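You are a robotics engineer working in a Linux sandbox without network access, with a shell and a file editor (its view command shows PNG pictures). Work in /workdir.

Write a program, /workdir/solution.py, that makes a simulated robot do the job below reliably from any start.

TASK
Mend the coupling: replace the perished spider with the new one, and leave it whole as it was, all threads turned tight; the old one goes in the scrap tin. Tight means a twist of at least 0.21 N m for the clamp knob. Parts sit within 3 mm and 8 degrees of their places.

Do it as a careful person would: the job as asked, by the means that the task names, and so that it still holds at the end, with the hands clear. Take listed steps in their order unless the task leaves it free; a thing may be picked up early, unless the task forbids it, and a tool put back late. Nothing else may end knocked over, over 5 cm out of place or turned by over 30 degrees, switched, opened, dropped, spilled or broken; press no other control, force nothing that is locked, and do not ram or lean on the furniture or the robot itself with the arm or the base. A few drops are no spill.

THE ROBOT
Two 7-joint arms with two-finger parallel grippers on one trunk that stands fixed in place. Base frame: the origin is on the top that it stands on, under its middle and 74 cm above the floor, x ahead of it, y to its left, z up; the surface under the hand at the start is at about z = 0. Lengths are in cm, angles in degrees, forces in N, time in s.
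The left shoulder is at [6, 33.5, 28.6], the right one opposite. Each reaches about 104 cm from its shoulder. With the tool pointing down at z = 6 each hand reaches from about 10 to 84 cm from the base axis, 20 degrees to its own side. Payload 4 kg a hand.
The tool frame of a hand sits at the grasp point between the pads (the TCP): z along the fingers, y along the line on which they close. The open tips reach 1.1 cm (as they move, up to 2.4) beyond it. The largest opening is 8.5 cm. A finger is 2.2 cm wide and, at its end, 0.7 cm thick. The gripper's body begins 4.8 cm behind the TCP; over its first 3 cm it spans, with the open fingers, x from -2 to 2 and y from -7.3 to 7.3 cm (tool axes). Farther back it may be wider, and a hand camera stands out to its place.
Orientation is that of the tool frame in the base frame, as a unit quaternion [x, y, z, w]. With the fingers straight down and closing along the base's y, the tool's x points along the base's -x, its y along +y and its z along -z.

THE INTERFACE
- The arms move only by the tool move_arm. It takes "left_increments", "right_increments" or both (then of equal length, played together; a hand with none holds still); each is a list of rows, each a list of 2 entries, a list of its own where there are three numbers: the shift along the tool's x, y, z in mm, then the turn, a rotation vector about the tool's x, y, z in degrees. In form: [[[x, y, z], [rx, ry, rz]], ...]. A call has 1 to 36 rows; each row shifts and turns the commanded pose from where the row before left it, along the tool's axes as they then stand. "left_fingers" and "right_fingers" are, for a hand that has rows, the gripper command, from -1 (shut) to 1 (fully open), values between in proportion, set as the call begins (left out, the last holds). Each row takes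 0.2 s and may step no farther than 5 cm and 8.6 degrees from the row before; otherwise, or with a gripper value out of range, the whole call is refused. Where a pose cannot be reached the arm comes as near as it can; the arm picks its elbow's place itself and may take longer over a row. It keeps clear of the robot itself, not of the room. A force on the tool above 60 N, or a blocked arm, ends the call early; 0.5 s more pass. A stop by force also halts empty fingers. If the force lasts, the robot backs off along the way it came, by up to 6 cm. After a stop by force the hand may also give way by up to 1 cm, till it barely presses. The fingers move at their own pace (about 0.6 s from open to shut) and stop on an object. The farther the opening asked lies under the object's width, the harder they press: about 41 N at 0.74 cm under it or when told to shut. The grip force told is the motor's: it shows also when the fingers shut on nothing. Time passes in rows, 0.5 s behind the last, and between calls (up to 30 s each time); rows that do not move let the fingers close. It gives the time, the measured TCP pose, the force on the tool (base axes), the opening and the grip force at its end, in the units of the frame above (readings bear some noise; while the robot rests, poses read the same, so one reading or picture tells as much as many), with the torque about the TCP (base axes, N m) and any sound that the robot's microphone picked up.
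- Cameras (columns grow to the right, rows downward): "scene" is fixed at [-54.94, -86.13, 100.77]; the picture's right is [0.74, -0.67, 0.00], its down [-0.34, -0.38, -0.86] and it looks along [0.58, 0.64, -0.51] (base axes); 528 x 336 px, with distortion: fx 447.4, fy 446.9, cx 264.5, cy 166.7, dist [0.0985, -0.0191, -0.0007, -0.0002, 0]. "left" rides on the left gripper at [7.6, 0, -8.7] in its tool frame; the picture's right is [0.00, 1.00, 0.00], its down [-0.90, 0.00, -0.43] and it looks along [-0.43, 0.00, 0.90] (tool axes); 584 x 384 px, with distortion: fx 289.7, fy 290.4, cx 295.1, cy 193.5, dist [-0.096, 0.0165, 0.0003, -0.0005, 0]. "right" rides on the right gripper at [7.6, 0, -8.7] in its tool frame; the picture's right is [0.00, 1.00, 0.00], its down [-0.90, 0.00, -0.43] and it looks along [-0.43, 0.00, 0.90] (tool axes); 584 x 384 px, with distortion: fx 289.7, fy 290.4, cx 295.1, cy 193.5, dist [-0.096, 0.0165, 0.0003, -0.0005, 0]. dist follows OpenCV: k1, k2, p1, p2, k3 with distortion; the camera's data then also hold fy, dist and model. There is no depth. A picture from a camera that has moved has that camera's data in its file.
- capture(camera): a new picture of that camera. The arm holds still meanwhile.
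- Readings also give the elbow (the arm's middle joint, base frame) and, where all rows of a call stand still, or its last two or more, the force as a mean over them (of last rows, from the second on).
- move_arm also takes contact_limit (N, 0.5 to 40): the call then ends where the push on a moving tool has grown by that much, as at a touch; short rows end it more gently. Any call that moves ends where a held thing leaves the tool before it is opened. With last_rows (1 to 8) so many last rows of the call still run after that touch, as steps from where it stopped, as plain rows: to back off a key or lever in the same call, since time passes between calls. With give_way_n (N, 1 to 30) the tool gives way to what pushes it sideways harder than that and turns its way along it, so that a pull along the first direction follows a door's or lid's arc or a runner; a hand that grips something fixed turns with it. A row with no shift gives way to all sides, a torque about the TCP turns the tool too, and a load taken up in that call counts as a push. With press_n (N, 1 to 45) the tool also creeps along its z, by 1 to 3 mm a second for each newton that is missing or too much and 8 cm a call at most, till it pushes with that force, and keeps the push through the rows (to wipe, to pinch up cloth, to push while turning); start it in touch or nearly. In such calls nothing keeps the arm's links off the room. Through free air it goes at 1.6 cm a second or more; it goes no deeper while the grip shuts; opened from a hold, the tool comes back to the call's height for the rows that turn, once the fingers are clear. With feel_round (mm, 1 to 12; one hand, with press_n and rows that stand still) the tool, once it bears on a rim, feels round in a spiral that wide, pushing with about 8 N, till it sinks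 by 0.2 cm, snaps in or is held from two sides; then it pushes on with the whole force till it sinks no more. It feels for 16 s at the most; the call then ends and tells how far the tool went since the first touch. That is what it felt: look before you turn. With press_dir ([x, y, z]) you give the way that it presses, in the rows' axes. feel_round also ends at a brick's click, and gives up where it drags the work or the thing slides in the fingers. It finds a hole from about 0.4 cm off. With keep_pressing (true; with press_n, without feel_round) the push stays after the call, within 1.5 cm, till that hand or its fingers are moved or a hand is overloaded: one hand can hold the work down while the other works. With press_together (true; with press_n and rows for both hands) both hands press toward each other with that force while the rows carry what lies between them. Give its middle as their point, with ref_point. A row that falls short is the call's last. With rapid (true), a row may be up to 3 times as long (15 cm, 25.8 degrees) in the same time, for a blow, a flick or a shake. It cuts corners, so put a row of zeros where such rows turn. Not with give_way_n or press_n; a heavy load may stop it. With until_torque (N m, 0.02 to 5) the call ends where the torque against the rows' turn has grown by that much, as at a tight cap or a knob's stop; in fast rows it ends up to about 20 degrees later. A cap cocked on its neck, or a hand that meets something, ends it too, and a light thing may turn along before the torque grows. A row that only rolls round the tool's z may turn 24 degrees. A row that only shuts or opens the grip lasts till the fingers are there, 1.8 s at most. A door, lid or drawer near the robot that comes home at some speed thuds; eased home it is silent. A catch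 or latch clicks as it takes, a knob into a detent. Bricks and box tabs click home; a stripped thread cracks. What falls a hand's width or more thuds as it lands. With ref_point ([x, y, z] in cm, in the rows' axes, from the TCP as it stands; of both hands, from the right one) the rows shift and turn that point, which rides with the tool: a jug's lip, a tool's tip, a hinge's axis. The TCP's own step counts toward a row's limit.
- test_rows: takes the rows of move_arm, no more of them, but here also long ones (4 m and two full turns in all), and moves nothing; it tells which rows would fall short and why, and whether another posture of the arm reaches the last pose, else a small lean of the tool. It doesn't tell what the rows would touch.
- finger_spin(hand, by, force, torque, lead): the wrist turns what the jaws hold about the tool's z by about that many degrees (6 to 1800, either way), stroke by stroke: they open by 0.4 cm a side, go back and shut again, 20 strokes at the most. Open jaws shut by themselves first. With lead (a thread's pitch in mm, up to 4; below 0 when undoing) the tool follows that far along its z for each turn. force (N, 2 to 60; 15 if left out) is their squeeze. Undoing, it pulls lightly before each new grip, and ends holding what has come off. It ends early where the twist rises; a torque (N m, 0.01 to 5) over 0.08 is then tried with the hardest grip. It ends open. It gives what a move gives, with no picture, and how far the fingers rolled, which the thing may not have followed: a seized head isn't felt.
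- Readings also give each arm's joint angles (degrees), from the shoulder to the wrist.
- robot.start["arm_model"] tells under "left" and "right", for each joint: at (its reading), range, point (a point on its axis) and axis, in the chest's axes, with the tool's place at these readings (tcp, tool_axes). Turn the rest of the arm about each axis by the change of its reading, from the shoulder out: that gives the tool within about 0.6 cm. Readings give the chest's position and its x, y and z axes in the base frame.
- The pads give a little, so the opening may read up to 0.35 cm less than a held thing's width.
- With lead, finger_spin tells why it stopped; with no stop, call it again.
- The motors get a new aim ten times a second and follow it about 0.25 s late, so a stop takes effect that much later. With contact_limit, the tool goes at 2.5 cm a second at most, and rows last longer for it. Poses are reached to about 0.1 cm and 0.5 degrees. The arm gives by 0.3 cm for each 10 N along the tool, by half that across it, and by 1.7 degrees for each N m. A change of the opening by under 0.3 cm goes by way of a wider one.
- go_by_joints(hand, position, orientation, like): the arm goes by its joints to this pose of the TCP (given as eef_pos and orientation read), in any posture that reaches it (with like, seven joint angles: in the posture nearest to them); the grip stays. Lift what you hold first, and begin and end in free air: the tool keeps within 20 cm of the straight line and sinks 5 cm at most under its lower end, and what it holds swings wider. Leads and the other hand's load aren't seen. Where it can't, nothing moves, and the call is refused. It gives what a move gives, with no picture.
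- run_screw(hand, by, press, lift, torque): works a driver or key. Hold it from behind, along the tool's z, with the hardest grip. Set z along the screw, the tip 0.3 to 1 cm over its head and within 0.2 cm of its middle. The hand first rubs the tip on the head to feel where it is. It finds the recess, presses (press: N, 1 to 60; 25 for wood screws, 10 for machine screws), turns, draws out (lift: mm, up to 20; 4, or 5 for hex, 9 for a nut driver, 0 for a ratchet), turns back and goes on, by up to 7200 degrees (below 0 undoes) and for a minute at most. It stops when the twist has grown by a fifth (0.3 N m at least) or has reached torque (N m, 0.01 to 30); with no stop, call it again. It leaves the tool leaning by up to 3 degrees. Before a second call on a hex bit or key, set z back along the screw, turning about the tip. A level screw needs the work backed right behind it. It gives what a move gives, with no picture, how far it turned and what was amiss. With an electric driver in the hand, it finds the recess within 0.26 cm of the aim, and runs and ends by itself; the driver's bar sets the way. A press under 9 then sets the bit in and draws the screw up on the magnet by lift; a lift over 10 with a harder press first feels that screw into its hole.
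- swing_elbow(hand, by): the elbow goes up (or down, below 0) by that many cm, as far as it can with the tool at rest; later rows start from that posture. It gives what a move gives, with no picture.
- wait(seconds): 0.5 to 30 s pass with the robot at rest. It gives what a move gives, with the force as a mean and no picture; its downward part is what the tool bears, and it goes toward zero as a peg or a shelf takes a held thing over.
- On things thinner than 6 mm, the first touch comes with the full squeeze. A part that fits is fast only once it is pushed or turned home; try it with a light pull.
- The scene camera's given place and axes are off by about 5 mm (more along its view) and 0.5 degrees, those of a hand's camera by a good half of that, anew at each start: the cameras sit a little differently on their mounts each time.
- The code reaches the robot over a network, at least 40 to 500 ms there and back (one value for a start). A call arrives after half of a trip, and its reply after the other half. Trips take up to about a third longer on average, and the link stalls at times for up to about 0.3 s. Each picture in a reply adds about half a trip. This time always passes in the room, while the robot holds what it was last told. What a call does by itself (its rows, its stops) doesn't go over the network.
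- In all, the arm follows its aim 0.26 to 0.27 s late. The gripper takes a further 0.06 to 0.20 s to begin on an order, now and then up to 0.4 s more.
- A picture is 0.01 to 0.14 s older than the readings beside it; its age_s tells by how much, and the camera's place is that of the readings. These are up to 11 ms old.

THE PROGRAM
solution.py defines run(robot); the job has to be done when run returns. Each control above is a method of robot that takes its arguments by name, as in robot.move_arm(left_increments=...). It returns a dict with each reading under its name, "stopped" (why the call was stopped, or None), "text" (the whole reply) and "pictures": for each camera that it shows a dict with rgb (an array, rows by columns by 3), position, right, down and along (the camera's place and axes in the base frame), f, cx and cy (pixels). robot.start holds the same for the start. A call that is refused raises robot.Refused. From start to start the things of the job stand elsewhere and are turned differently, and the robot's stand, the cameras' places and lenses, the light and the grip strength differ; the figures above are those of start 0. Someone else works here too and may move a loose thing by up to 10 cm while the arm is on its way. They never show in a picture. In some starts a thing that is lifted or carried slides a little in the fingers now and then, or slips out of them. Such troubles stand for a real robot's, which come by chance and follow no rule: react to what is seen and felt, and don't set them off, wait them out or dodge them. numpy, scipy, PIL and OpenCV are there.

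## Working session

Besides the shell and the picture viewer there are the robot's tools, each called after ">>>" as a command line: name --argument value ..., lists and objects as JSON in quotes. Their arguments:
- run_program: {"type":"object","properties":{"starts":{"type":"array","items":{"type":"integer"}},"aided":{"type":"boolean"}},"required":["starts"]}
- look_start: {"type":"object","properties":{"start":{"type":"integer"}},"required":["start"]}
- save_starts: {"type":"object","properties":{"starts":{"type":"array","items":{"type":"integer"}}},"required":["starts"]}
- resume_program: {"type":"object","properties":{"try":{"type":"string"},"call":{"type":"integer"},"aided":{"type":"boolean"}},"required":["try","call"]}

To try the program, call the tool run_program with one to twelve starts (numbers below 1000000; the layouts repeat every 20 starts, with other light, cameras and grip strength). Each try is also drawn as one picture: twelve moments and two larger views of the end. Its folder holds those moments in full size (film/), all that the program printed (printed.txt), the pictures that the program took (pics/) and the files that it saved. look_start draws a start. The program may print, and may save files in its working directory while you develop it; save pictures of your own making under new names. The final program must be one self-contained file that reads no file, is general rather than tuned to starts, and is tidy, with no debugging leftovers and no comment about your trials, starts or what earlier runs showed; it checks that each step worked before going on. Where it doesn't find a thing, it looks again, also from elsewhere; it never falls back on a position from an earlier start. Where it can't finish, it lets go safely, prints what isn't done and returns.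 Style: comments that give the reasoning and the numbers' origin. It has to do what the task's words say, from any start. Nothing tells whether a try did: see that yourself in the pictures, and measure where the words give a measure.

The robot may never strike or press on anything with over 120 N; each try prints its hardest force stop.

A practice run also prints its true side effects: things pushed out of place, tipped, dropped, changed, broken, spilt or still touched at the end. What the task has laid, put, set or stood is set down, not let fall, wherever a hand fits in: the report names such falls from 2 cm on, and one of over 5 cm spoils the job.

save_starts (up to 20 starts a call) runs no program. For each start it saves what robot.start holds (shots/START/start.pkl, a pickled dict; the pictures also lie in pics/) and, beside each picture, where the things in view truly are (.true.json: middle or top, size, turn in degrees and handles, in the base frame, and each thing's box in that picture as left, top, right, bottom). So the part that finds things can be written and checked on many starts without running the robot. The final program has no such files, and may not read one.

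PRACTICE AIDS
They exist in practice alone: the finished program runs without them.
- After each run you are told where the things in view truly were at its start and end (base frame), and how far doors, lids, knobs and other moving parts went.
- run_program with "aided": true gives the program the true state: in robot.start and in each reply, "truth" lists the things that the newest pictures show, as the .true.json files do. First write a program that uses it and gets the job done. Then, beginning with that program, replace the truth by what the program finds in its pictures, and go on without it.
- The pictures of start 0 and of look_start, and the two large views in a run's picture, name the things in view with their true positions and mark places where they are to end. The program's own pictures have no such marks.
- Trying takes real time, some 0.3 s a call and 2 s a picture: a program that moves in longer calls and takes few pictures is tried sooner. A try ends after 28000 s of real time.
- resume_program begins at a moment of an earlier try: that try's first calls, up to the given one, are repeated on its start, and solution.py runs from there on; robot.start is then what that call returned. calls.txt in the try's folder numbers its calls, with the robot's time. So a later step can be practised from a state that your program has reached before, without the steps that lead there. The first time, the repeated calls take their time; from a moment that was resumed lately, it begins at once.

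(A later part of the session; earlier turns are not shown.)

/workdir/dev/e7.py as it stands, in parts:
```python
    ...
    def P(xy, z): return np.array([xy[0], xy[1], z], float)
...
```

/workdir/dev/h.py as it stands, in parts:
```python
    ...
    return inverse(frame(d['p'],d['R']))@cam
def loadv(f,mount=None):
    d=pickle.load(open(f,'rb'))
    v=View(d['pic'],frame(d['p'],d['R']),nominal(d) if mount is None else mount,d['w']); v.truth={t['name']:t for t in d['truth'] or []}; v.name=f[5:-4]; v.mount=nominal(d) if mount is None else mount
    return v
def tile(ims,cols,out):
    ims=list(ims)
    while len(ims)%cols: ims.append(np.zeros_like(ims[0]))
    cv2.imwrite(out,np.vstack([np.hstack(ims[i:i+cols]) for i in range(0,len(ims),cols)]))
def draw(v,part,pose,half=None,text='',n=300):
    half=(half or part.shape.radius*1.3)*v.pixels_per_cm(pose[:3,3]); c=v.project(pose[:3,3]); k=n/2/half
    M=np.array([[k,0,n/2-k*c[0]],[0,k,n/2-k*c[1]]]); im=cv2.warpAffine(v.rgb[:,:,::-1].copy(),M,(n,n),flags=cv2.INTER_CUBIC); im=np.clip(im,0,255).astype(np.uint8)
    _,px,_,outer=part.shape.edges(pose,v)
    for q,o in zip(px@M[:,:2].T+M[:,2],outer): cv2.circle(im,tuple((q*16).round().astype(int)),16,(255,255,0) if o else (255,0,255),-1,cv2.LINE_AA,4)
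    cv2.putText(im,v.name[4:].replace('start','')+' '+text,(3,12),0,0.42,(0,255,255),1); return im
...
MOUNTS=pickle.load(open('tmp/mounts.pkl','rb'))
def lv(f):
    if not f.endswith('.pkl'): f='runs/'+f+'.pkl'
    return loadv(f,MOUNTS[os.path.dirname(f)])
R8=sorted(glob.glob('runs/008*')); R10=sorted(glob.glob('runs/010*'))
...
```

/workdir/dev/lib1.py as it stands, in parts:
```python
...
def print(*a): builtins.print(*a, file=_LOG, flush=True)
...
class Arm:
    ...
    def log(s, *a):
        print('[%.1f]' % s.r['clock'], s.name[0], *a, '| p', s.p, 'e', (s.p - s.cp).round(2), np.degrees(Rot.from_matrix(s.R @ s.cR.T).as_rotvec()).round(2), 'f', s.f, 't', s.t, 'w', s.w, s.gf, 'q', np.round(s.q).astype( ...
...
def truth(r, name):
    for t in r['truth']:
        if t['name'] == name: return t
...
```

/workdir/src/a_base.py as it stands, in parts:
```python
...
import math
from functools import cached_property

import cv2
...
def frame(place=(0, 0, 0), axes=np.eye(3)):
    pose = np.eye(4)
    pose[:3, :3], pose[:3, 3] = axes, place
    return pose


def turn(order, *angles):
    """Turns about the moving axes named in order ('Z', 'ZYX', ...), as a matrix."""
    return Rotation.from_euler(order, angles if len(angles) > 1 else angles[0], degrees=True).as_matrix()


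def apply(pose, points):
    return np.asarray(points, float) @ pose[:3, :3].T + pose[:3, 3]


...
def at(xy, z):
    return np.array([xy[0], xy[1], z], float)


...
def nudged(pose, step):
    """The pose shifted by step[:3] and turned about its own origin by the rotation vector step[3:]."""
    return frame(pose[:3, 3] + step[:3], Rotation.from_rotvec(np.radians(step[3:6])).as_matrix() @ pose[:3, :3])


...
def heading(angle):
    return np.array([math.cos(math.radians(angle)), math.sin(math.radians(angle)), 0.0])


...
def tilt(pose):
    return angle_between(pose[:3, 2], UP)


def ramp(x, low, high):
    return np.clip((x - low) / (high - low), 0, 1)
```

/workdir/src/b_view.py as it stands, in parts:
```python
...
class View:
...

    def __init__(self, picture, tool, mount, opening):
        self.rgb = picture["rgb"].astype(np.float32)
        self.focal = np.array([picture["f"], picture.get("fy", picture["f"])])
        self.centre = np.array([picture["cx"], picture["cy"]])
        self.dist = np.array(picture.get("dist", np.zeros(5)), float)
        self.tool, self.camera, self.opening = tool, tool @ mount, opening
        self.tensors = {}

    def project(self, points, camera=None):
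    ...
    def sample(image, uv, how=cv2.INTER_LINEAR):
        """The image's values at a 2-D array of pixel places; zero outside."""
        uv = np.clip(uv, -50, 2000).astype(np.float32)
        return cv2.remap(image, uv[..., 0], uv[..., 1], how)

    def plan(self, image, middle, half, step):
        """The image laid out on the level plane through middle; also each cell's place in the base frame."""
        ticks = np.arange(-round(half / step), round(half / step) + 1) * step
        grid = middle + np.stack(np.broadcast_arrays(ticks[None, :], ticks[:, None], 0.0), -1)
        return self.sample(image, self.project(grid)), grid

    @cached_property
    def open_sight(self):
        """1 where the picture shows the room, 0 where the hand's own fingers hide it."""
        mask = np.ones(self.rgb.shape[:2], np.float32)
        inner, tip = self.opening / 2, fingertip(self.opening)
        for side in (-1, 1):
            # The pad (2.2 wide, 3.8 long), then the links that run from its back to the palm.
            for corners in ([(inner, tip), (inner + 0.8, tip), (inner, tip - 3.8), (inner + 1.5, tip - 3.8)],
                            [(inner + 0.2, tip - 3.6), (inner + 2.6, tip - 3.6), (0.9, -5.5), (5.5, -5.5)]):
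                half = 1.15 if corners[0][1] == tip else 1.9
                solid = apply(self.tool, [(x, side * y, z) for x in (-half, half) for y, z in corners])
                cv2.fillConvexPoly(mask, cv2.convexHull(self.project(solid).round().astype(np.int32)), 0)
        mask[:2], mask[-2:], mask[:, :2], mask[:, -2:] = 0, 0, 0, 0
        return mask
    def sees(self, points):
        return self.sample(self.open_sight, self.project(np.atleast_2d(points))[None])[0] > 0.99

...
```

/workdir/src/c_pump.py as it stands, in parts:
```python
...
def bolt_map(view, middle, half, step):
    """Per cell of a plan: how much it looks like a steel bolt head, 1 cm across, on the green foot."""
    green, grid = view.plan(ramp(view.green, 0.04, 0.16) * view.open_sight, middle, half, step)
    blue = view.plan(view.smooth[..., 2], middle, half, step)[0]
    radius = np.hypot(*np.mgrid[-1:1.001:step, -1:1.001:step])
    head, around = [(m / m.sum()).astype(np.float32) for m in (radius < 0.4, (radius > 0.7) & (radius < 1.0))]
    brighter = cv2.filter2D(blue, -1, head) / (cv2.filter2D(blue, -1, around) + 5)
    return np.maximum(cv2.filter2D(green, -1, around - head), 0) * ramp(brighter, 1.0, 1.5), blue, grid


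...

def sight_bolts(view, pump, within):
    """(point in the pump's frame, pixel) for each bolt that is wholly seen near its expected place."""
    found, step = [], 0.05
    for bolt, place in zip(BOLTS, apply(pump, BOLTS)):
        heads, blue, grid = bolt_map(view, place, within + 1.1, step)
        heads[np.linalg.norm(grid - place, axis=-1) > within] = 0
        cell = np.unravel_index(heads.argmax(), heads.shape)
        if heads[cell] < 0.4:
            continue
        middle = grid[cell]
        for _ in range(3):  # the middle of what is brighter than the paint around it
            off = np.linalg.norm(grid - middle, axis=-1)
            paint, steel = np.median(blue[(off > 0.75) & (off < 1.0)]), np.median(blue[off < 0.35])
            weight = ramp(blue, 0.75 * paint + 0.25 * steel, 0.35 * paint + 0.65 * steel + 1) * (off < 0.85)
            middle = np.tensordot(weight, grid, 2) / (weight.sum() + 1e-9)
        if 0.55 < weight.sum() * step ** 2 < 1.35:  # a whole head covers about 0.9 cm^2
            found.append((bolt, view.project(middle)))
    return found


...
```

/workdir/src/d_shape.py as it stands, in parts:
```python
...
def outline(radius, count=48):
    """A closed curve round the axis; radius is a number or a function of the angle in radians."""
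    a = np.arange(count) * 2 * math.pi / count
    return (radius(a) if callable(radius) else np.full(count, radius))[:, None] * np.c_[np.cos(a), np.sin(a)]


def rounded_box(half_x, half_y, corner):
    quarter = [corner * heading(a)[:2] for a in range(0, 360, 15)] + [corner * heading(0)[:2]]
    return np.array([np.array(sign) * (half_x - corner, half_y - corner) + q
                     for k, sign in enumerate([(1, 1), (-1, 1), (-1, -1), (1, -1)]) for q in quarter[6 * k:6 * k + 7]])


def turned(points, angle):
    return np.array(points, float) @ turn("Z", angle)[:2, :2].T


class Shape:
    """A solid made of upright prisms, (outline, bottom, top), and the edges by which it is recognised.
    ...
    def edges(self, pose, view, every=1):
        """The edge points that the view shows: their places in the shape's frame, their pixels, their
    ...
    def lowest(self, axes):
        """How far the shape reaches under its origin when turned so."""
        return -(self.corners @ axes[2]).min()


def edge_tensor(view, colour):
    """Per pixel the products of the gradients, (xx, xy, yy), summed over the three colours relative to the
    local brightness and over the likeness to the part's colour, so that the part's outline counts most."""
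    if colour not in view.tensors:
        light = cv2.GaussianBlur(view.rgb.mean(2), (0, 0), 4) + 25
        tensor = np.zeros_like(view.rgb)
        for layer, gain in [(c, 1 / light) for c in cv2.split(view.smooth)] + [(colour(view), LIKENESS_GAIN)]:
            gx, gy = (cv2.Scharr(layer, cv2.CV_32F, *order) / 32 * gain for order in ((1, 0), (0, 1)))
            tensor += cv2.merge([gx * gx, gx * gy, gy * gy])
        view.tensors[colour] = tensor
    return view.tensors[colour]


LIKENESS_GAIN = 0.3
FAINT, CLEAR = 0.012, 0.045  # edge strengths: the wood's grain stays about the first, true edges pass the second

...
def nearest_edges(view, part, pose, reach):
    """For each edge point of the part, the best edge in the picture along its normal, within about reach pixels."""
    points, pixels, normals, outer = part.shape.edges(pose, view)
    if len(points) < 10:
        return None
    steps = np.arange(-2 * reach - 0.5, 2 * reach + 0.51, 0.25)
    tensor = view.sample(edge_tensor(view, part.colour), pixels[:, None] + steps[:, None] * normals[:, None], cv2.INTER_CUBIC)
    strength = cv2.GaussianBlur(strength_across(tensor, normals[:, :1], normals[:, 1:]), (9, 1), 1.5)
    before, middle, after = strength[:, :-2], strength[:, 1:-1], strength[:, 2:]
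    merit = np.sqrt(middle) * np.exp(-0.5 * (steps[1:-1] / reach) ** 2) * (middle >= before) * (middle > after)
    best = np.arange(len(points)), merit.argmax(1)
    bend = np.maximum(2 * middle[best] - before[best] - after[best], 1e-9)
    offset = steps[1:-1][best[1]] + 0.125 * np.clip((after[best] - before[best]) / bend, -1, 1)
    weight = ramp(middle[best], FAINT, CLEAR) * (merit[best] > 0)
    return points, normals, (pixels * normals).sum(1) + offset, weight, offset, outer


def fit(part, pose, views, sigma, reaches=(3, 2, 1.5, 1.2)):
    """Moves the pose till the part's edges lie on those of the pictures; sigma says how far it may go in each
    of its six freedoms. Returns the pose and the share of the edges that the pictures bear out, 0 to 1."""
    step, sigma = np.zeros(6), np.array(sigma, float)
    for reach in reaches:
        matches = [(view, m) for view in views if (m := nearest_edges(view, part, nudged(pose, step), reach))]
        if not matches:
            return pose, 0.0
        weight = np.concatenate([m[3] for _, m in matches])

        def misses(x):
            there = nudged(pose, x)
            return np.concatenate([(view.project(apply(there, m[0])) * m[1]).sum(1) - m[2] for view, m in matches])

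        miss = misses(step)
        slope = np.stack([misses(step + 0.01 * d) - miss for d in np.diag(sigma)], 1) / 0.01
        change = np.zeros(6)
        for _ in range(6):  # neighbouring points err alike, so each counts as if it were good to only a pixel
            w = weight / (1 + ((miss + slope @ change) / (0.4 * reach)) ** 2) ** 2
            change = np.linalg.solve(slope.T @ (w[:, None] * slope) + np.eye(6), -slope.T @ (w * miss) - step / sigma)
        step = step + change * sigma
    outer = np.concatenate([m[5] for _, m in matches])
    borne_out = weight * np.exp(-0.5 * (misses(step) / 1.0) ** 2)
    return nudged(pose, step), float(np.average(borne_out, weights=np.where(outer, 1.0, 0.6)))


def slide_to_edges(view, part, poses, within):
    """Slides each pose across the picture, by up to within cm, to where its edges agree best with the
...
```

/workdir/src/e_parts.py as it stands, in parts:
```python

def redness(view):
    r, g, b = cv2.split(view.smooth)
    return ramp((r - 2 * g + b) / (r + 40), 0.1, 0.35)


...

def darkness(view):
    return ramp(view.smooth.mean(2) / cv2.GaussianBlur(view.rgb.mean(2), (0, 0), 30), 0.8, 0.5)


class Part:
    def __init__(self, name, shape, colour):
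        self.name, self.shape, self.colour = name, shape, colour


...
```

View /workdir/tmp/m.png

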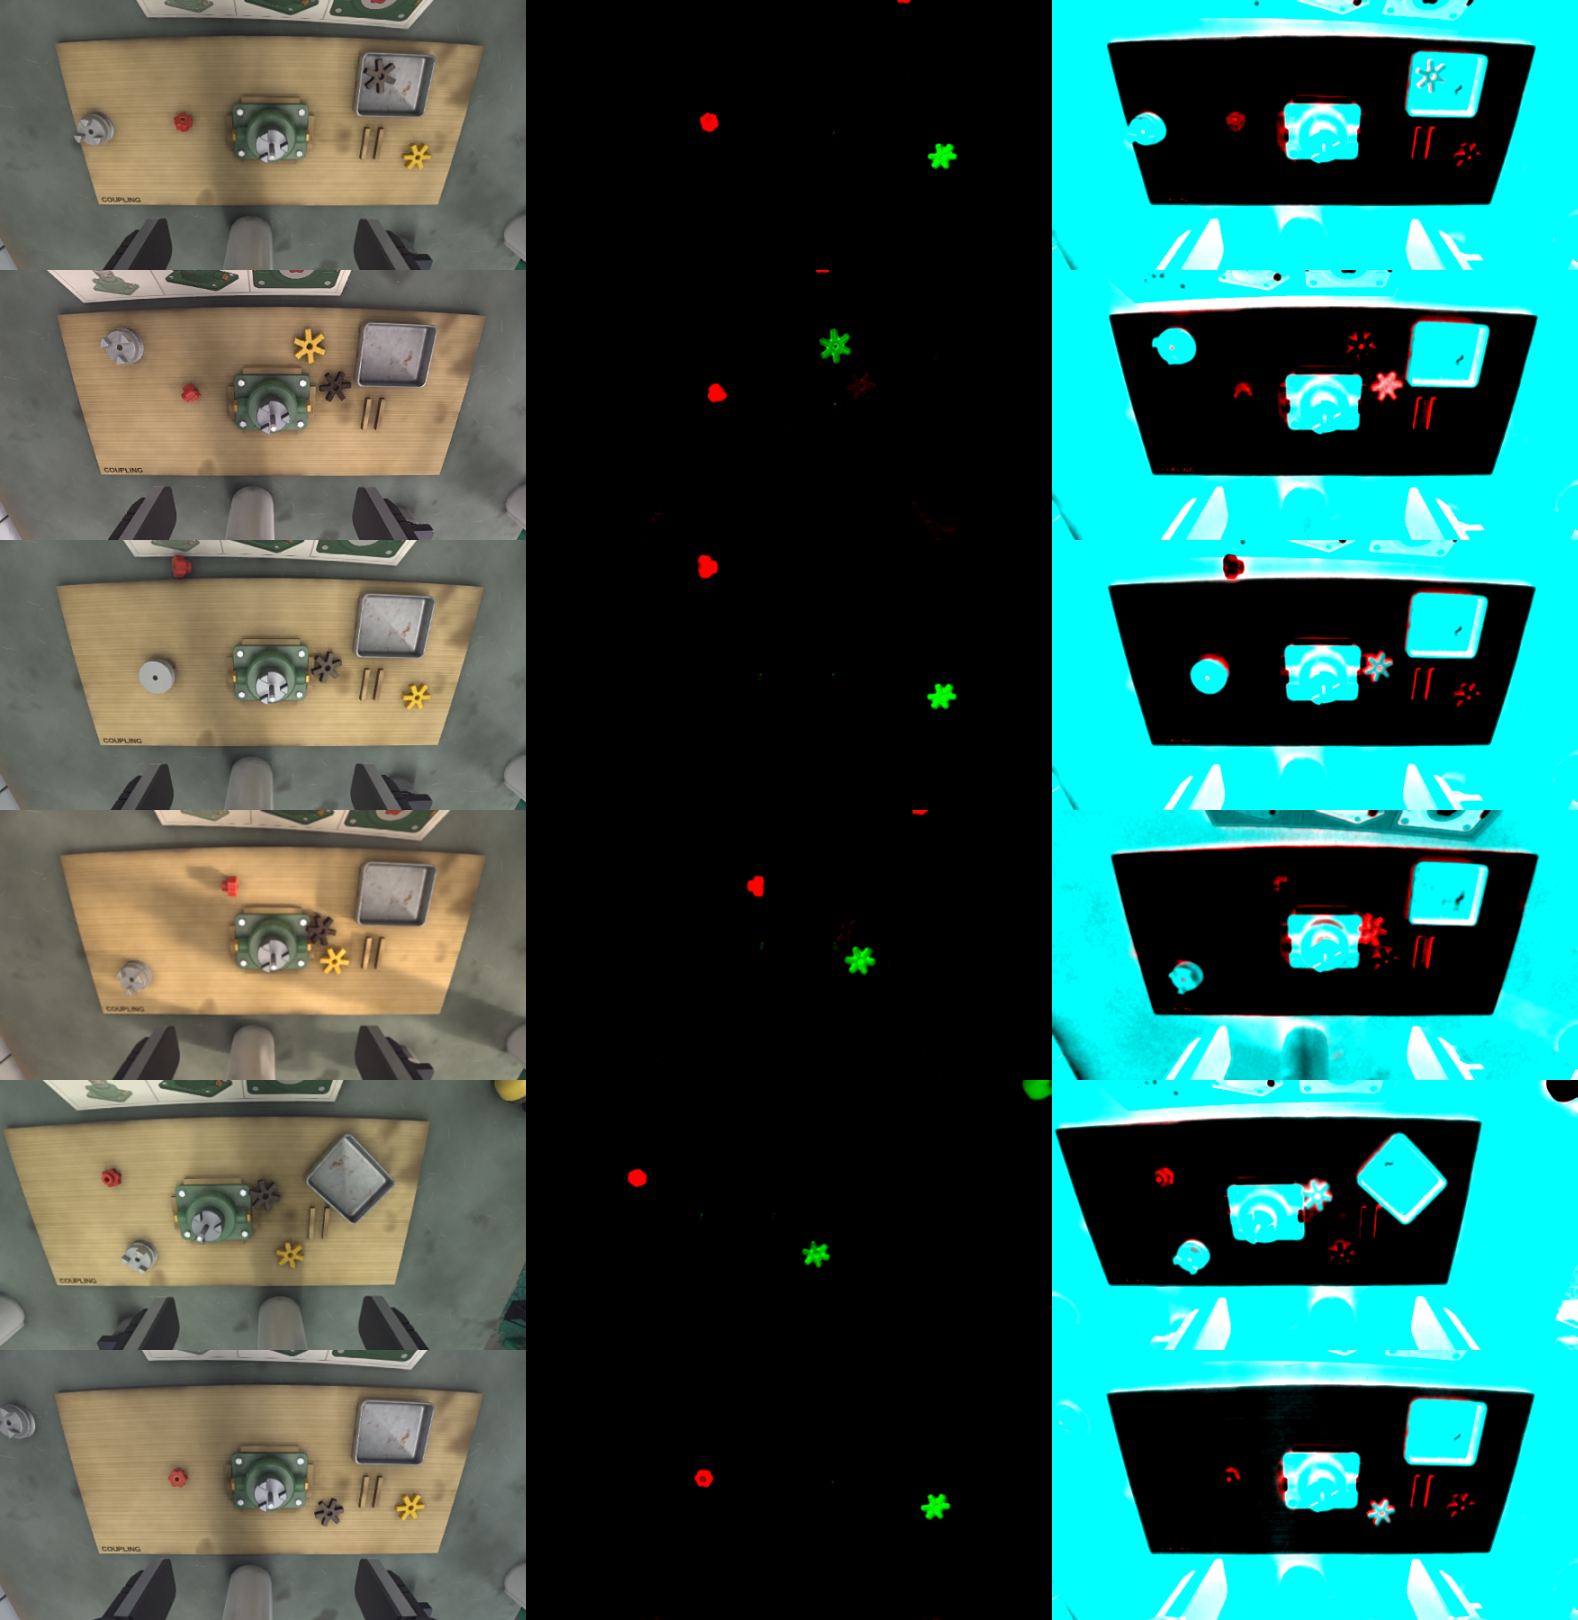

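```bash
cd /workdir; cat > dev/t7.py <<'E'
exec(open('/workdir/dev/h.py').read())
def med(v,pts):
    return np.median(v.sample(v.smooth,v.project(np.array(pts,float))[None])[0],0)
rows=[]
for d in R8+R10:
    s='s0' if '008' in d else ('sr' if d[-2:] in('28','34') else 'sl')
    v=lv(d+'/'+s+'.pkl'); P=np.array(v.truth['oil pump']['centre']); P[2]=1.4
    wood=med(v,[P+(x,y,0) for x in range(-12,13,2) for y in range(10,30,2)])
    table=med(v,[P+(x,y,-1.4) for x in range(-10,10,2) for y in (-40,40)])
    tin=med(v,[np.array(v.truth['cpl scrap']['top'])+(x,y,0) for x in range(-2,3) for y in range(-2,3)])
    def ring(v,n,r,dz): 
        c=np.array(v.truth[n]['centre']); return med(v,[c+heading(a)*r+UP*dz for a in range(0,360,20)])
    new=ring(v,'new spider',0.8,0.65); knob=ring(v,'clamp knob',0.95,1.2)
    h=lv(d+'/h0.pkl'); hub=ring(h,'pulley hub',2,2.05)
    o=lv(d+'/o0.pkl'); old=ring(o,'perished spider',0.85,0.65); w2=med(o,[P+(x,y,0) for x in range(-6,7,2) for y in (-12,-11,-10,10,11)])
    ch=lambda c:np.log(c[[0,2]]/c[1])
    rows.append(np.r_[ch(wood),ch(w2)-ch(wood),ch(table)-ch(wood),ch(tin)-ch(wood),ch(hub)-ch(wood),ch(old)-ch(wood),ch(new)-ch(wood),ch(knob)-ch(wood),wood[1],hub[1]/wood[1],old[1]/wood[1],table[1]/wood[1]])
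rows=np.array(rows); np.set_printoptions(precision=2)
print('wood(2) wood2 table tin hub old new knob | woodG hub old table')
for f in (np.mean,np.std,np.min,np.max): print(f(rows,0))
E
python3 dev/t7.py
```

```text
wood(2) wood2 table tin hub old new knob | woodG hub old table
[  0.15  -0.32   0.01  -0.02  -0.21   0.25  -0.14   0.32  -0.15   0.32  -0.02   0.28   0.05  -0.58   0.55   0.28 150.02   1.08   0.46   0.69]
[ 0.03  0.03  0.01  0.02  0.01  0.01  0.01  0.01  0.01  0.01  0.03  0.02  0.04  0.15  0.06  0.02 17.9   0.14  0.11  0.05]
[  0.1   -0.4   -0.    -0.04  -0.22   0.23  -0.19   0.3   -0.2    0.29  -0.15   0.24  -0.02  -0.84   0.47   0.26 104.04   0.73   0.33   0.61]
[  0.23  -0.27   0.02   0.01  -0.19   0.27  -0.12   0.35  -0.13   0.36   0.02   0.32   0.1   -0.37   0.67   0.34 176.74   1.3    0.92   0.84]
```

```bash
cd /workdir; python3 - <<'E'
s=open('src/b_view.py').read()
s=s.replace('''    def __init__(self, picture, tool, mount, opening):
        self.rgb = picture["rgb"].astype(np.float32)''','''    def __init__(self, picture, tool, mount, opening, balance):
        self.rgb = (picture["rgb"] * balance).astype(np.float32)''')
s=s.replace('self.tensors = {}','self.layers = {}')
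s=s.replace('''    @cached_property
    def green(self):
        """How far the pump's green stands out of the red and blue: about 0.3 on it, 0 on steel and wood."""
        r, g, b = cv2.split(self.smooth)
        return (g - (r + b) / 2) / (g + 15) - np.maximum(r - g, 0) / (g + 15)
''','''    def layer(self, measure):
        """A measure of the whole picture, worked out once."""
        if measure not in self.layers:
            self.layers[measure] = measure(self).astype(np.float32)
        return self.layers[measure]
''')
s+='''

# Colours, each as a likeness from 0 to 1. Once a camera is balanced on the board's wood, red / green and
# blue / green are: wood 1.16 and 0.73, steel 1 and 1, table 0.94 and 0.93, perished rubber 1.14 and 0.96,
# new rubber 1.22 and 0.4, knob 2 and 0.96. Each ramp lies between a thing and what it must be told from.
WOOD = np.array([174.0, 150.0, 109.0])


def greenness(view):
    r, g, b = cv2.split(view.smooth)
    return ramp((g - (r + b) / 2 - np.maximum(r - g, 0)) / (g + 15), 0.04, 0.16)


def redness(view):
    r, g, b = cv2.split(view.smooth)
    return ramp((r - 2 * g + b) / (r + 40), 0.1, 0.3)


def yellowness(view):
    _, g, b = cv2.split(view.smooth)
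    return ramp((g - b) / (g + 15), 0.3, 0.48)


def greyness(view):
    r, g, b = cv2.split(cv2.GaussianBlur(view.rgb, (0, 0), 1.2))
    return ramp((r - b) / (r + 15), 0.25, 0.12) * ramp((g - (r + b) / 2) / (g + 15), 0.05, 0.025)


def brownness(view):
    r, g, b = cv2.split(view.smooth)
    dark = ramp(g / cv2.GaussianBlur(g, (0, 0), 30), 0.95, 0.7)
    return dark * ramp((g - b) / (g + 10), 0.17, 0.1) * ramp((r - g) / (r + 10), 0.02, 0.06) * (1 - view.layer(redness))
'''
open('src/b_view.py','w').write(s)
s=open('src/c_pump.py').read()
s=s.replace('ramp(view.green, 0.04, 0.16) * view.open_sight','view.layer(greenness) * view.open_sight')
s=s.replace('redness(view)','view.layer(redness)')
s=s.replace('''def sight_bolts(''','''def white_balance(view, pump):
    """Gains that give the bare wood beside the pump its known hue; the brightness is left as it is."""
    spots = apply(pump, [(x, side * y, 0) for x in range(-12, 13, 2) for y in range(10, 30, 2) for side in (-1, 1)])
    gains = WOOD / np.median(view.sample(view.smooth, view.project(spots[view.sees(spots)])[None])[0], axis=0)
    return gains / gains[1]


def sight_bolts(''')
open('src/c_pump.py','w').write(s)
s=open('src/d_shape.py').read()
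a=s.index('def edge_tensor'); b=s.index('FAINT, CLEAR')
s=s[:a]+'''def edge_tensor(view):
    """Per pixel the products of the gradients, (xx, xy, yy), relative to the local brightness and summed
    over the three colours and the two differences of hue, which shadows leave nearly alone."""
    light = cv2.GaussianBlur(view.rgb.mean(2), (0, 0), 4) + 25
    r, g, b = cv2.split(view.smooth)
    hues = [np.log((c + 15) / (g + 15)) for c in (r, b)]
    tensor = np.zeros_like(view.rgb)
    for layer, gain in [(c, 1 / light) for c in (r, g, b)] + [(hue, HUE_GAIN) for hue in hues]:
        gx, gy = (cv2.Scharr(layer, cv2.CV_32F, *order) / 32 * gain for order in ((1, 0), (0, 1)))
        tensor += cv2.merge([gx * gx, gx * gy, gy * gy])
    return tensor


HUE_GAIN = 1.0
'''+s[b:]
s=s.replace('edge_tensor(view, part.colour)','view.layer(edge_tensor)')
open('src/d_shape.py','w').write(s)
s=open('src/e_parts.py').read()
s='\n\n'+s[s.index('class Part'):]
s=s.replace('darkness','brownness')
open('src/e_parts.py','w').write(s)
s=open('dev/h.py').read()
s=s.replace("def loadv(f,mount=None):","def loadv(f,mount=None,bal=1.0):").replace("d['w']); v.truth","d['w'],bal); v.truth")
s=s.replace("    return loadv(f,MOUNTS[os.path.dirname(f)])","""    d=os.path.dirname(f); key=d
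    if key not in BAL:
        v=loadv(d+'/'+surv(d)+'.pkl',MOUNTS[d]); BAL[key]=white_balance(v,frame(at(v.truth['oil pump']['centre'],1.4)))
    return loadv(f,MOUNTS[d],BAL[key])
BAL={}
def surv(d): return 's0' if '008' in d else ('sr' if d[-2:] in('28','34') else 'sl')""")
open('dev/h.py','w').write(s)
E
cat > dev/t6.py <<'E'
exec(open('/workdir/dev/h.py').read())
ims=[]
for d in R10[int(sys.argv[2])::2]:
    if not os.path.exists(d+'/'+sys.argv[1]+'.pkl'): continue
    v=lv(d+'/'+sys.argv[1]+'.pkl')
    g=lambda m:(np.clip(m,0,1)*255).astype(np.uint8)
    row=[g(v.rgb[:,:,::-1]/255), cv2.merge([g(greyness(v)),g(yellowness(v)),g(redness(v))]), cv2.merge([g(brownness(v))]*3)]
    ims+=[cv2.resize(r[:300],None,fx=0.8,fy=0.8,interpolation=cv2.INTER_AREA) for r in row]
tile(ims,3,'tmp/m.png')
E
python3 dev/t6.py end 0
```

```text
(no output)
```

View /workdir/tmp/m.png

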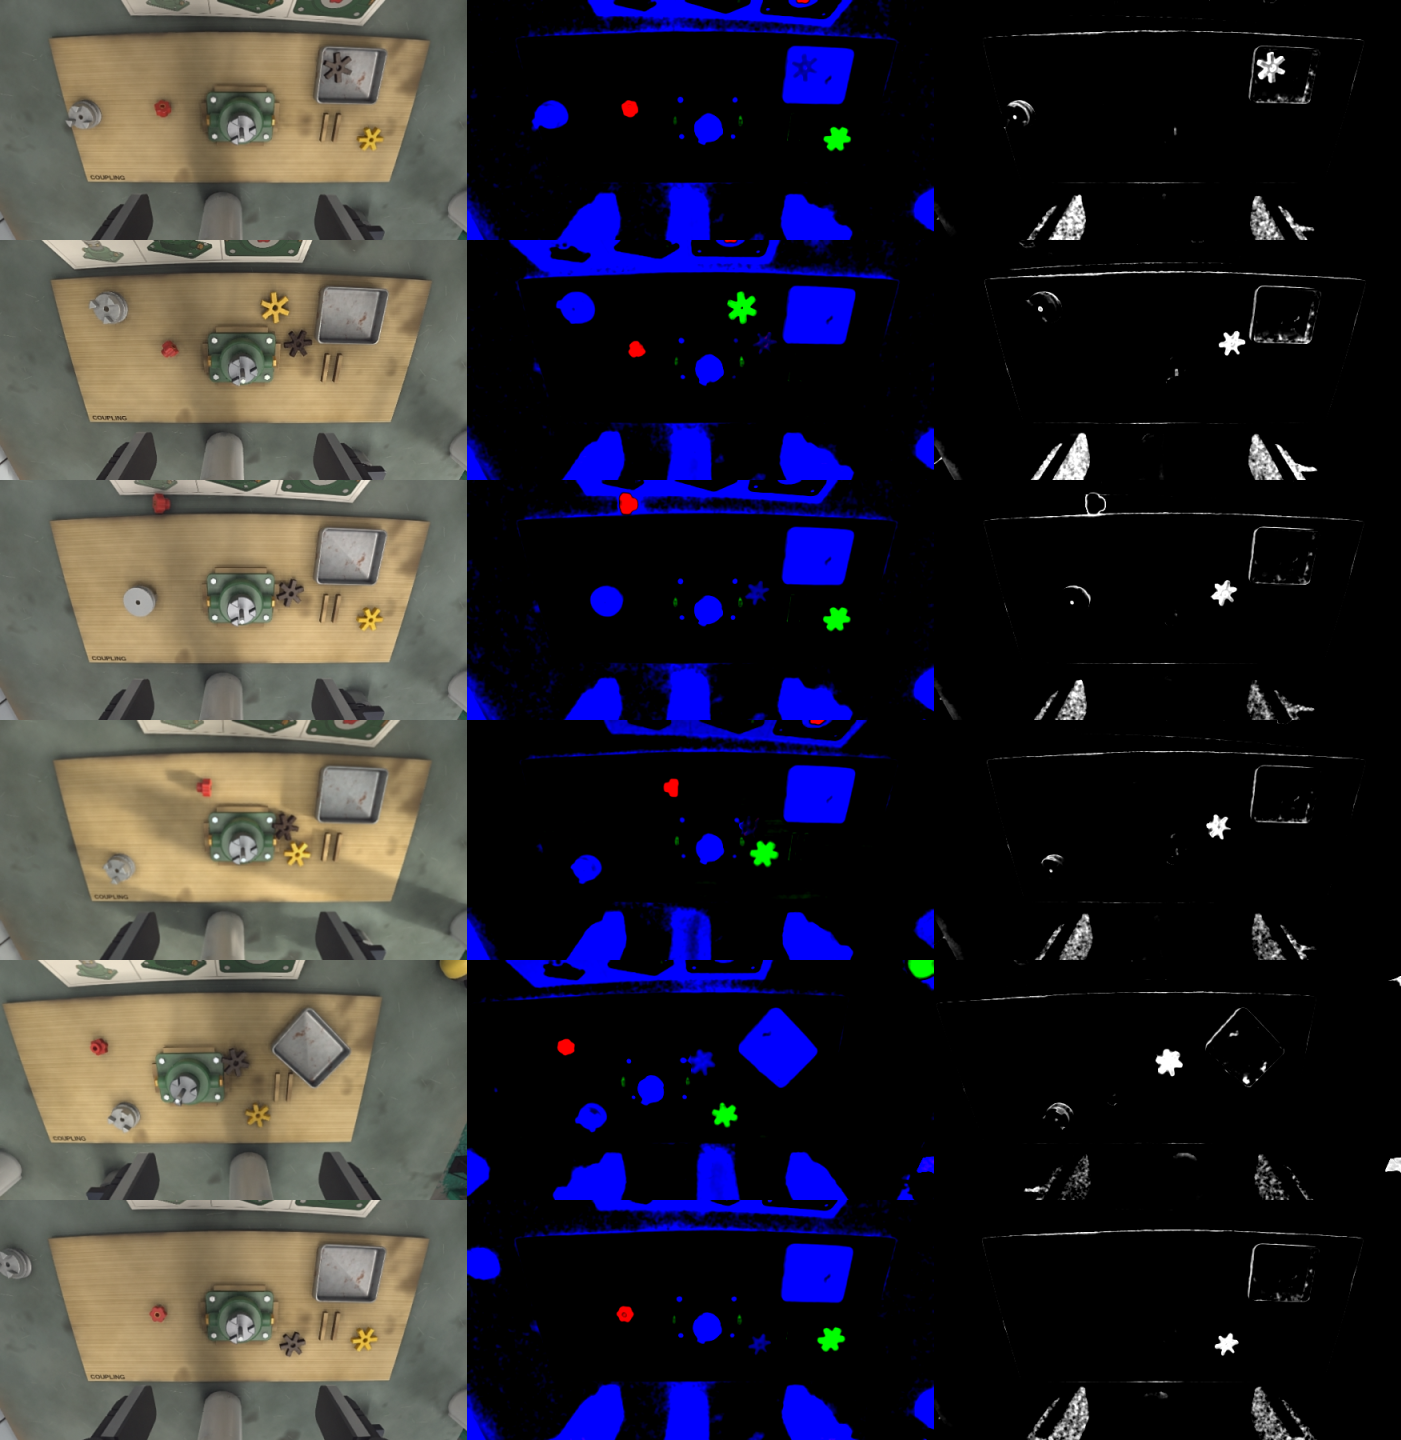

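```bash
cd /workdir; cat > src/e_parts.py <<'E'


# ---------------------------------------------------------------- the things of the job
# Their sizes were measured in the hand camera's pictures. Each has its origin at its middle and z along
# its bore; x points along a leg, a jaw or a lobe.

def spider_shape():
    leg = [(1.02, -0.42), (2.67, -0.42), (2.67, 0.42), (1.02, 0.42)]
    return Shape([(np.concatenate([turned(leg, a) for a in range(0, 360, 60)]), -0.65, 0.65)],
                 [(outline(0.5), 0.65, 1), (outline(0.5), -0.65, -1)])


def knob_shape():
    head = outline(lambda a: 1.41 + 0.18 * np.cos(6 * a), 72)
    return Shape([(head, -0.18, 1.18), (outline(0.875), -1.2, -0.18)],
                 [(outline(0.41), 1.18, 1), (outline(0.41), -1.2, -1)])


def hub_shape():
    jaw = [(1.15, 0)] + [2.5 * heading(a)[:2] for a in np.linspace(-18, 18, 5)]
    pulley = [(outline(2.86), 1.9, 2.05), (outline(2.1), 0.8, 1.9), (outline(2.86), 0.62, 0.8)]
    return Shape(pulley + [(outline(2.5), -0.66, 0.62)] + [(turned(jaw, a), -1.95, -0.66) for a in (0, 120, 240)],
                 [(outline(0.45), 2.05, 1), (outline(0.45), -0.66, -1)])


def tin_shape():
    return Shape([(rounded_box(5.0, 6.0, 0.8), -1.4, 1.4)], [(rounded_box(4.7, 5.7, 0.5), 1.4, 1)], spacing=0.4)


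@dataclass(eq=False)
class Part:
    name: str
    shape: Shape
    colour: Callable
    period: int  # it looks the same after a turn by this angle
    size: float  # its radius, as seen from above


KNOB = Part("clamp knob", knob_shape(), redness, 60, 1.5)
HUB = Part("pulley hub", hub_shape(), greyness, 120, 2.85)
NEW = Part("new spider", spider_shape(), yellowness, 60, 2.65)
OLD = Part("perished spider", NEW.shape, brownness, 60, 2.65)
TIN = Part("scrap tin", tin_shape(), greyness, 180, 6.0)


def attitudes(part, slants):
    """Orientations that cover the given slants of the part's axis in steps of about 20 degrees."""
    for slant in slants:
        for way in np.linspace(0, 360, max(1, round(18 * math.sin(math.radians(slant)))), endpoint=False):
            for spin in range(0, part.period, 10 if slant == 0 else part.period // 3):
                yield turn("ZYZ", way, slant, spin - way)


def blobs(view, part, height):
    """Places on a level plane where a patch of the part's colour and size stands out, best first."""
    step = part.size / 6
    likeness, grid = view.plan(view.layer(part.colour) * view.open_sight, at(view.tool[:3, 3], height), 50, step)
    radius = np.hypot(*np.mgrid[-10:11, -10:11]) / 6
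    inside, around = [(m / m.sum()).astype(np.float32) for m in (radius < 0.8, (radius > 1.2) & (radius < 1.7))]
    merit = cv2.filter2D(likeness, -1, inside - 0.7 * around)
    peaks = np.argwhere((merit >= cv2.dilate(merit, np.ones((9, 9)))) & (merit > 0.15))
    return [grid[i, j] for i, j in sorted(peaks, key=lambda cell: -merit[tuple(cell)])]


def recognise(part, view, poses, within, others=()):
    """The best of the guessed poses once they are slid and fitted to the pictures, and its score."""
    best = None, 0.0
    for _, pose in slide_to_edges(view, part, poses, within)[:1 + round(math.sqrt(len(poses)) / 2)]:
        pose, score = fit(part, pose, [view, *others], [1, 1, 0.7, 10, 10, 15], (4, 3, 2, 1.5, 1.2))
        best = max(best, (pose, score), key=lambda found: found[1])
    return best
E
python3 - <<'E'
s=open('/workdir/src/a_base.py').read()
s=s.replace('from functools import cached_property\n','from dataclasses import dataclass\nfrom functools import cached_property\nfrom typing import Callable\n')
open('/workdir/src/a_base.py','w').write(s)
s=open('/workdir/src/d_shape.py').read()
s=s.replace('''    points, pixels, normals, outer = part.shape.edges(pose, view)
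    if len(points) < 10:
        return None
''','''    points, pixels, normals, outer = part.shape.edges(pose, view)
    if len(points) < 10:
        return None
    likeness = view.sample(view.layer(part.colour), pixels[:, None] + np.array([[-2.5], [0], [2.5]]) * normals[:, None])
''')
s=s.replace('''    return points, normals, (pixels * normals).sum(1) + offset, weight, offset, outer
''','''    return points, normals, (pixels * normals).sum(1) + offset, weight, likeness.max(1), outer
''')
s=s.replace('''    return nudged(pose, step), float(np.average(borne_out, weights=np.where(outer, 1.0, 0.6)))''',
'''    coloured = ramp(np.concatenate([m[4] for _, m in matches]).mean(), 0.0, 0.6)
    return nudged(pose, step), float(np.average(borne_out, weights=np.where(outer, 1.0, 0.6)) * coloured)''')
open('/workdir/src/d_shape.py','w').write(s)
E
cat > dev/t8.py <<'E'
exec(open('/workdir/dev/h.py').read())
part,tag={'k':(KNOB,'dk'),'h':(HUB,'dh'),'o':(OLD,'do')}[sys.argv[1]]
ims=[]
for d in R10:
  for sfx in sys.argv[2]:
    f=d+'/'+tag+sfx+'.pkl'
    if not os.path.exists(f): continue
    v=lv(f); t=v.truth.get(part.name)
    if t is None: print(v.name,'not in view'); continue
    c=np.array(t['centre']); t0=time.time(); res=[]
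    for b in blobs(v,part,3.0)[:3]:
        P=np.array(v.truth['oil pump']['centre']) if 'oil pump' in v.truth else None
        fl=1.4 if P is None or (abs(b[0]-P[0])<15.5 and abs(b[1]-P[1])<36) else 0
        poses=[frame(at(b,fl+part.shape.lowest(R)),R) for R in attitudes(part,range(0,91 if part is OLD else 181,20))]
        pose,s=recognise(part,v,poses,part.size*0.7); res.append((s,pose))
    if not res: print(v.name,'no blob'); continue
    i=int(np.argmax([r[0] for r in res])); s,pose=res[i]
    print(v.name[9:],i,'%.2f'%s,'others',[round(r[0],2) for j,r in enumerate(res) if j!=i],'err',(pose[:3,3]-c).round(1),'tilt %.0f/%d'%(tilt(pose),t['tilt']),'%.1fs'%(time.time()-t0),flush=True)
    ims.append(draw(v,part,pose,text='%.2f'%s,n=260))
tile(ims,6,'tmp/m_%s.png'%sys.argv[1])
E
export OMP_NUM_THREADS=1 OPENBLAS_NUM_THREADS=1; python3 dev/t8.py h 01 > tmp/h.txt & (python3 dev/t8.py k 01 > tmp/k.txt; python3 dev/t8.py o 01 > tmp/o.txt); wait; cat tmp/h.txt tmp/k.txt tmp/o.txt
```

```text
21/dh0 0 0.79 others [0.64, 0.42] err [ 0.6 -0.6 -0.1] tilt 31/180 6.8s
21/dh1 0 0.70 others [0.58, 0.56] err [-0.   0.1  0. ] tilt 177/180 9.4s
22/dh0 0 0.69 others [0.66, 0.65] err [ 11.9 -40.6   1.9] tilt 17/74 8.7s
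22/dh1 0 0.75 others [0.51, 0.45] err [0.  0.  0.3] tilt 74/74 8.9s
24/dh0 0 0.77 others [0.6, 0.62] err [0.  0.  0.2] tilt 178/180 8.2s
24/dh1 0 0.82 others [0.49, 0.35] err [-0.2 -0.1 -2.5] tilt 10/180 9.3s
26/dh0 1 0.66 others [0.53, 0.52] err [  1.1 -20.3   0.3] tilt 22/74 8.2s
26/dh1 2 0.61 others [0.42, 0.45] err [  9.5 -38.8   0.6] tilt 57/74 6.1s
27/dh0 0 0.85 others [0.68, 0.59] err [-0.2  0.3  0.6] tilt 33/0 7.2s
27/dh1 0 0.78 others [0.65, 0.52] err [-0.1 -0.1 -0.5] tilt 2/0 9.1s
28/dh0 0 0.61 others [0.57, 0.52] err [  1.3 -25.3   1.1] tilt 16/74 6.7s
28/dh1 2 0.71 others [0.57, 0.56] err [-27.5   2.3  -0.9] tilt 43/74 8.8s
32/dh0 0 0.80 others [0.55, 0.48] err [ 0.4 -0.4 -0.3] tilt 30/180 8.8s
32/dh1 0 0.71 others [0.35, 0.36] err [ 0.1  0.  -2.1] tilt 5/180 8.1s
33/dh0 1 0.83 others [0.65, 0.37] err [ 0.8 -0.3 -0. ] tilt 29/180 7.3s
33/dh1 0 0.78 others [0.62, 0.6] err [-0.1 -0.2 -2.5] tilt 9/180 6.4s
34/dh0 0 0.76 others [0.65, 0.45] err [ 0.7 -0.5 -0.1] tilt 29/180 6.4s
34/dh1 0 0.69 others [0.52, 0.38] err [ 0.1  0.3 -2.4] tilt 4/180 7.2s
35/dh0 0 0.70 others [0.62, 0.37] err [ 0.1  0.1 -0.3] tilt 82/82 7.7s
35/dh1 2 0.65 others [0.64, 0.47] err [-37.8  -4.3  -0.7] tilt 150/82 10.5s
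38/dh0 0 0.65 others [0.64, 0.47] err [ 0.1 -0.8  0.2] tilt 44/180 11.6s
38/dh1 1 0.67 others [0.65, 0.35] err [17.9  0.8  2.5] tilt 29/180 6.2s
39/dh0 1 0.74 others [0.6, 0.52] err [ 0.9 -0.4  0.2] tilt 29/180 11.0s
39/dh1 0 0.71 others [0.51, 0.53] err [ 0.2  0.2 -2.2] tilt 6/180 18.5s
21/dk0 0 0.83 others [] err [ 0.2  0.1 -0. ] tilt 48/55 1.8s
21/dk1 0 0.82 others [] err [-0.  -0.1 -0.3] tilt 58/55 1.2s
22/dk0 0 0.70 others [] err [ 0.  -0.3 -0. ] tilt 84/90 1.1s
24/dk0 0 0.59 others [] err [-0.1  0.1  0.2] tilt 55/90 1.2s
24/dk1 0 0.86 others [] err [ 0.2 -0.   0.5] tilt 91/90 1.2s
26/dk0 0 0.85 others [] err [ 0.5 -0.1  0.2] tilt 20/180 1.4s
26/dk1 0 0.83 others [0.22] err [ 0.2  0.1 -0. ] tilt 11/180 3.0s
27/dk0 0 0.75 others [] err [-0.   0.   0.2] tilt 57/55 1.7s
28/dk0 0 0.67 others [] err [ 0.6 -0.   0.1] tilt 23/90 1.8s
28/dk1 0 0.68 others [0.15, 0.19] err [-0.  -0.  -0.4] tilt 88/90 5.6s
32/dk0 0 0.73 others [0.56, 0.39] err [-0.   0.1  0.1] tilt 93/90 3.8s
32/dk1 0 0.69 others [] err [ 0.   0.  -0.1] tilt 90/90 1.6s
33/dk0 0 0.66 others [] err [ 0.   0.1 -0.1] tilt 91/90 1.6s
33/dk1 0 0.67 others [] err [0.1 0.1 0.2] tilt 92/90 1.7s
34/dk0 0 0.86 others [] err [ 0.1  0.4 -0.5] tilt 178/180 1.8s
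34/dk1 0 0.80 others [0.41, 0.31] err [ 0.   0.1 -0.4] tilt 3/180 4.8s
35/dk0 0 0.74 others [] err [0.1 0.1 0.3] tilt 59/55 1.5s
35/dk1 0 0.82 others [] err [-0.2  0.  -0.4] tilt 57/55 1.6s
38/dk0 0 0.91 others [] err [0.1 0.1 0. ] tilt 2/0 1.5s
38/dk1 0 0.95 others [] err [-0.5 -0.3 -0.7] tilt 17/0 1.5s
39/dk0 0 0.73 others [] err [ 0.   0.2 -0.1] tilt 44/55 1.4s
39/dk1 0 0.83 others [] err [-0.2 -0.1 -0.6] tilt 58/55 1.6s
21/do0 0 0.82 others [0.3] err [-0.1 -0.1 -0. ] tilt 1/0 2.7s
21/do1 0 0.86 others [0.42, 0.38] err [ 0.1 -0.  -0. ] tilt 2/0 4.1s
22/do0 0 0.77 others [0.58, 0.23] err [0.  0.1 0.7] tilt 3/0 3.7s
22/do1 2 0.82 others [0.46, 0.34] err [ 0.  -0.1  0.1] tilt 1/0 3.1s
24/do0 0 0.85 others [0.45, 0.18] err [ 0.  -0.   0.2] tilt 2/180 2.8s
24/do1 0 0.84 others [0.42, 0.52] err [ 0.  -0.   0.3] tilt 2/180 2.3s
26/do0 0 0.76 others [0.4, 0.34] err [-0.   0.2  0.6] tilt 6/0 2.1s
26/do1 2 0.66 others [0.48, 0.4] err [-37.  -22.3  -0.6] tilt 31/0 3.2s
27/do0 0 0.80 others [0.51, 0.21] err [ 0.1 -0.   0.3] tilt 8/9 3.7s
27/do1 0 0.83 others [0.57, 0.46] err [ 0.1 -0.1  0.3] tilt 8/9 3.8s
28/do0 0 0.78 others [0.29, 0.54] err [0.2 0.1 0.4] tilt 7/0 3.6s
28/do1 1 0.85 others [0.38, 0.49] err [ 0.2 -0.   0.2] tilt 1/0 3.3s
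32/do0 0 0.74 others [] err [ 0.  -0.1 -0.1] tilt 14/167 1.1s
32/do1 0 0.76 others [0.36, 0.59] err [-0.  0. -0.] tilt 15/167 2.9s
33/do0 0 0.78 others [0.25] err [ 0.1 -0.1  0.4] tilt 2/0 1.7s
33/do1 0 0.81 others [0.47, 0.37] err [0.2 0.  0.4] tilt 3/0 3.3s
34/do0 0 0.76 others [0.36] err [-0.2 -0.1  0. ] tilt 22/12 2.2s
34/do1 0 0.76 others [0.34, 0.34] err [ 0.1 -0.   0.1] tilt 13/12 3.8s
35/do0 2 0.78 others [0.76, 0.34] err [-27.6 -20.5  -0.9] tilt 45/15 4.0s
35/do1 0 0.85 others [0.57, 0.49] err [0.1 0.  0.2] tilt 14/15 3.2s
38/do0 0 0.83 others [] err [0.1 0.  0.1] tilt 2/0 1.0s
38/do1 0 0.82 others [0.53, 0.4] err [0.  0.  0.1] tilt 2/0 2.9s
39/do0 0 0.72 others [0.28] err [-0.3 -0.1 -0.6] tilt 12/167 1.9s
39/do1 0 0.83 others [0.39, 0.35] err [-0.1  0.1 -0.3] tilt 13/167 3.1s
```

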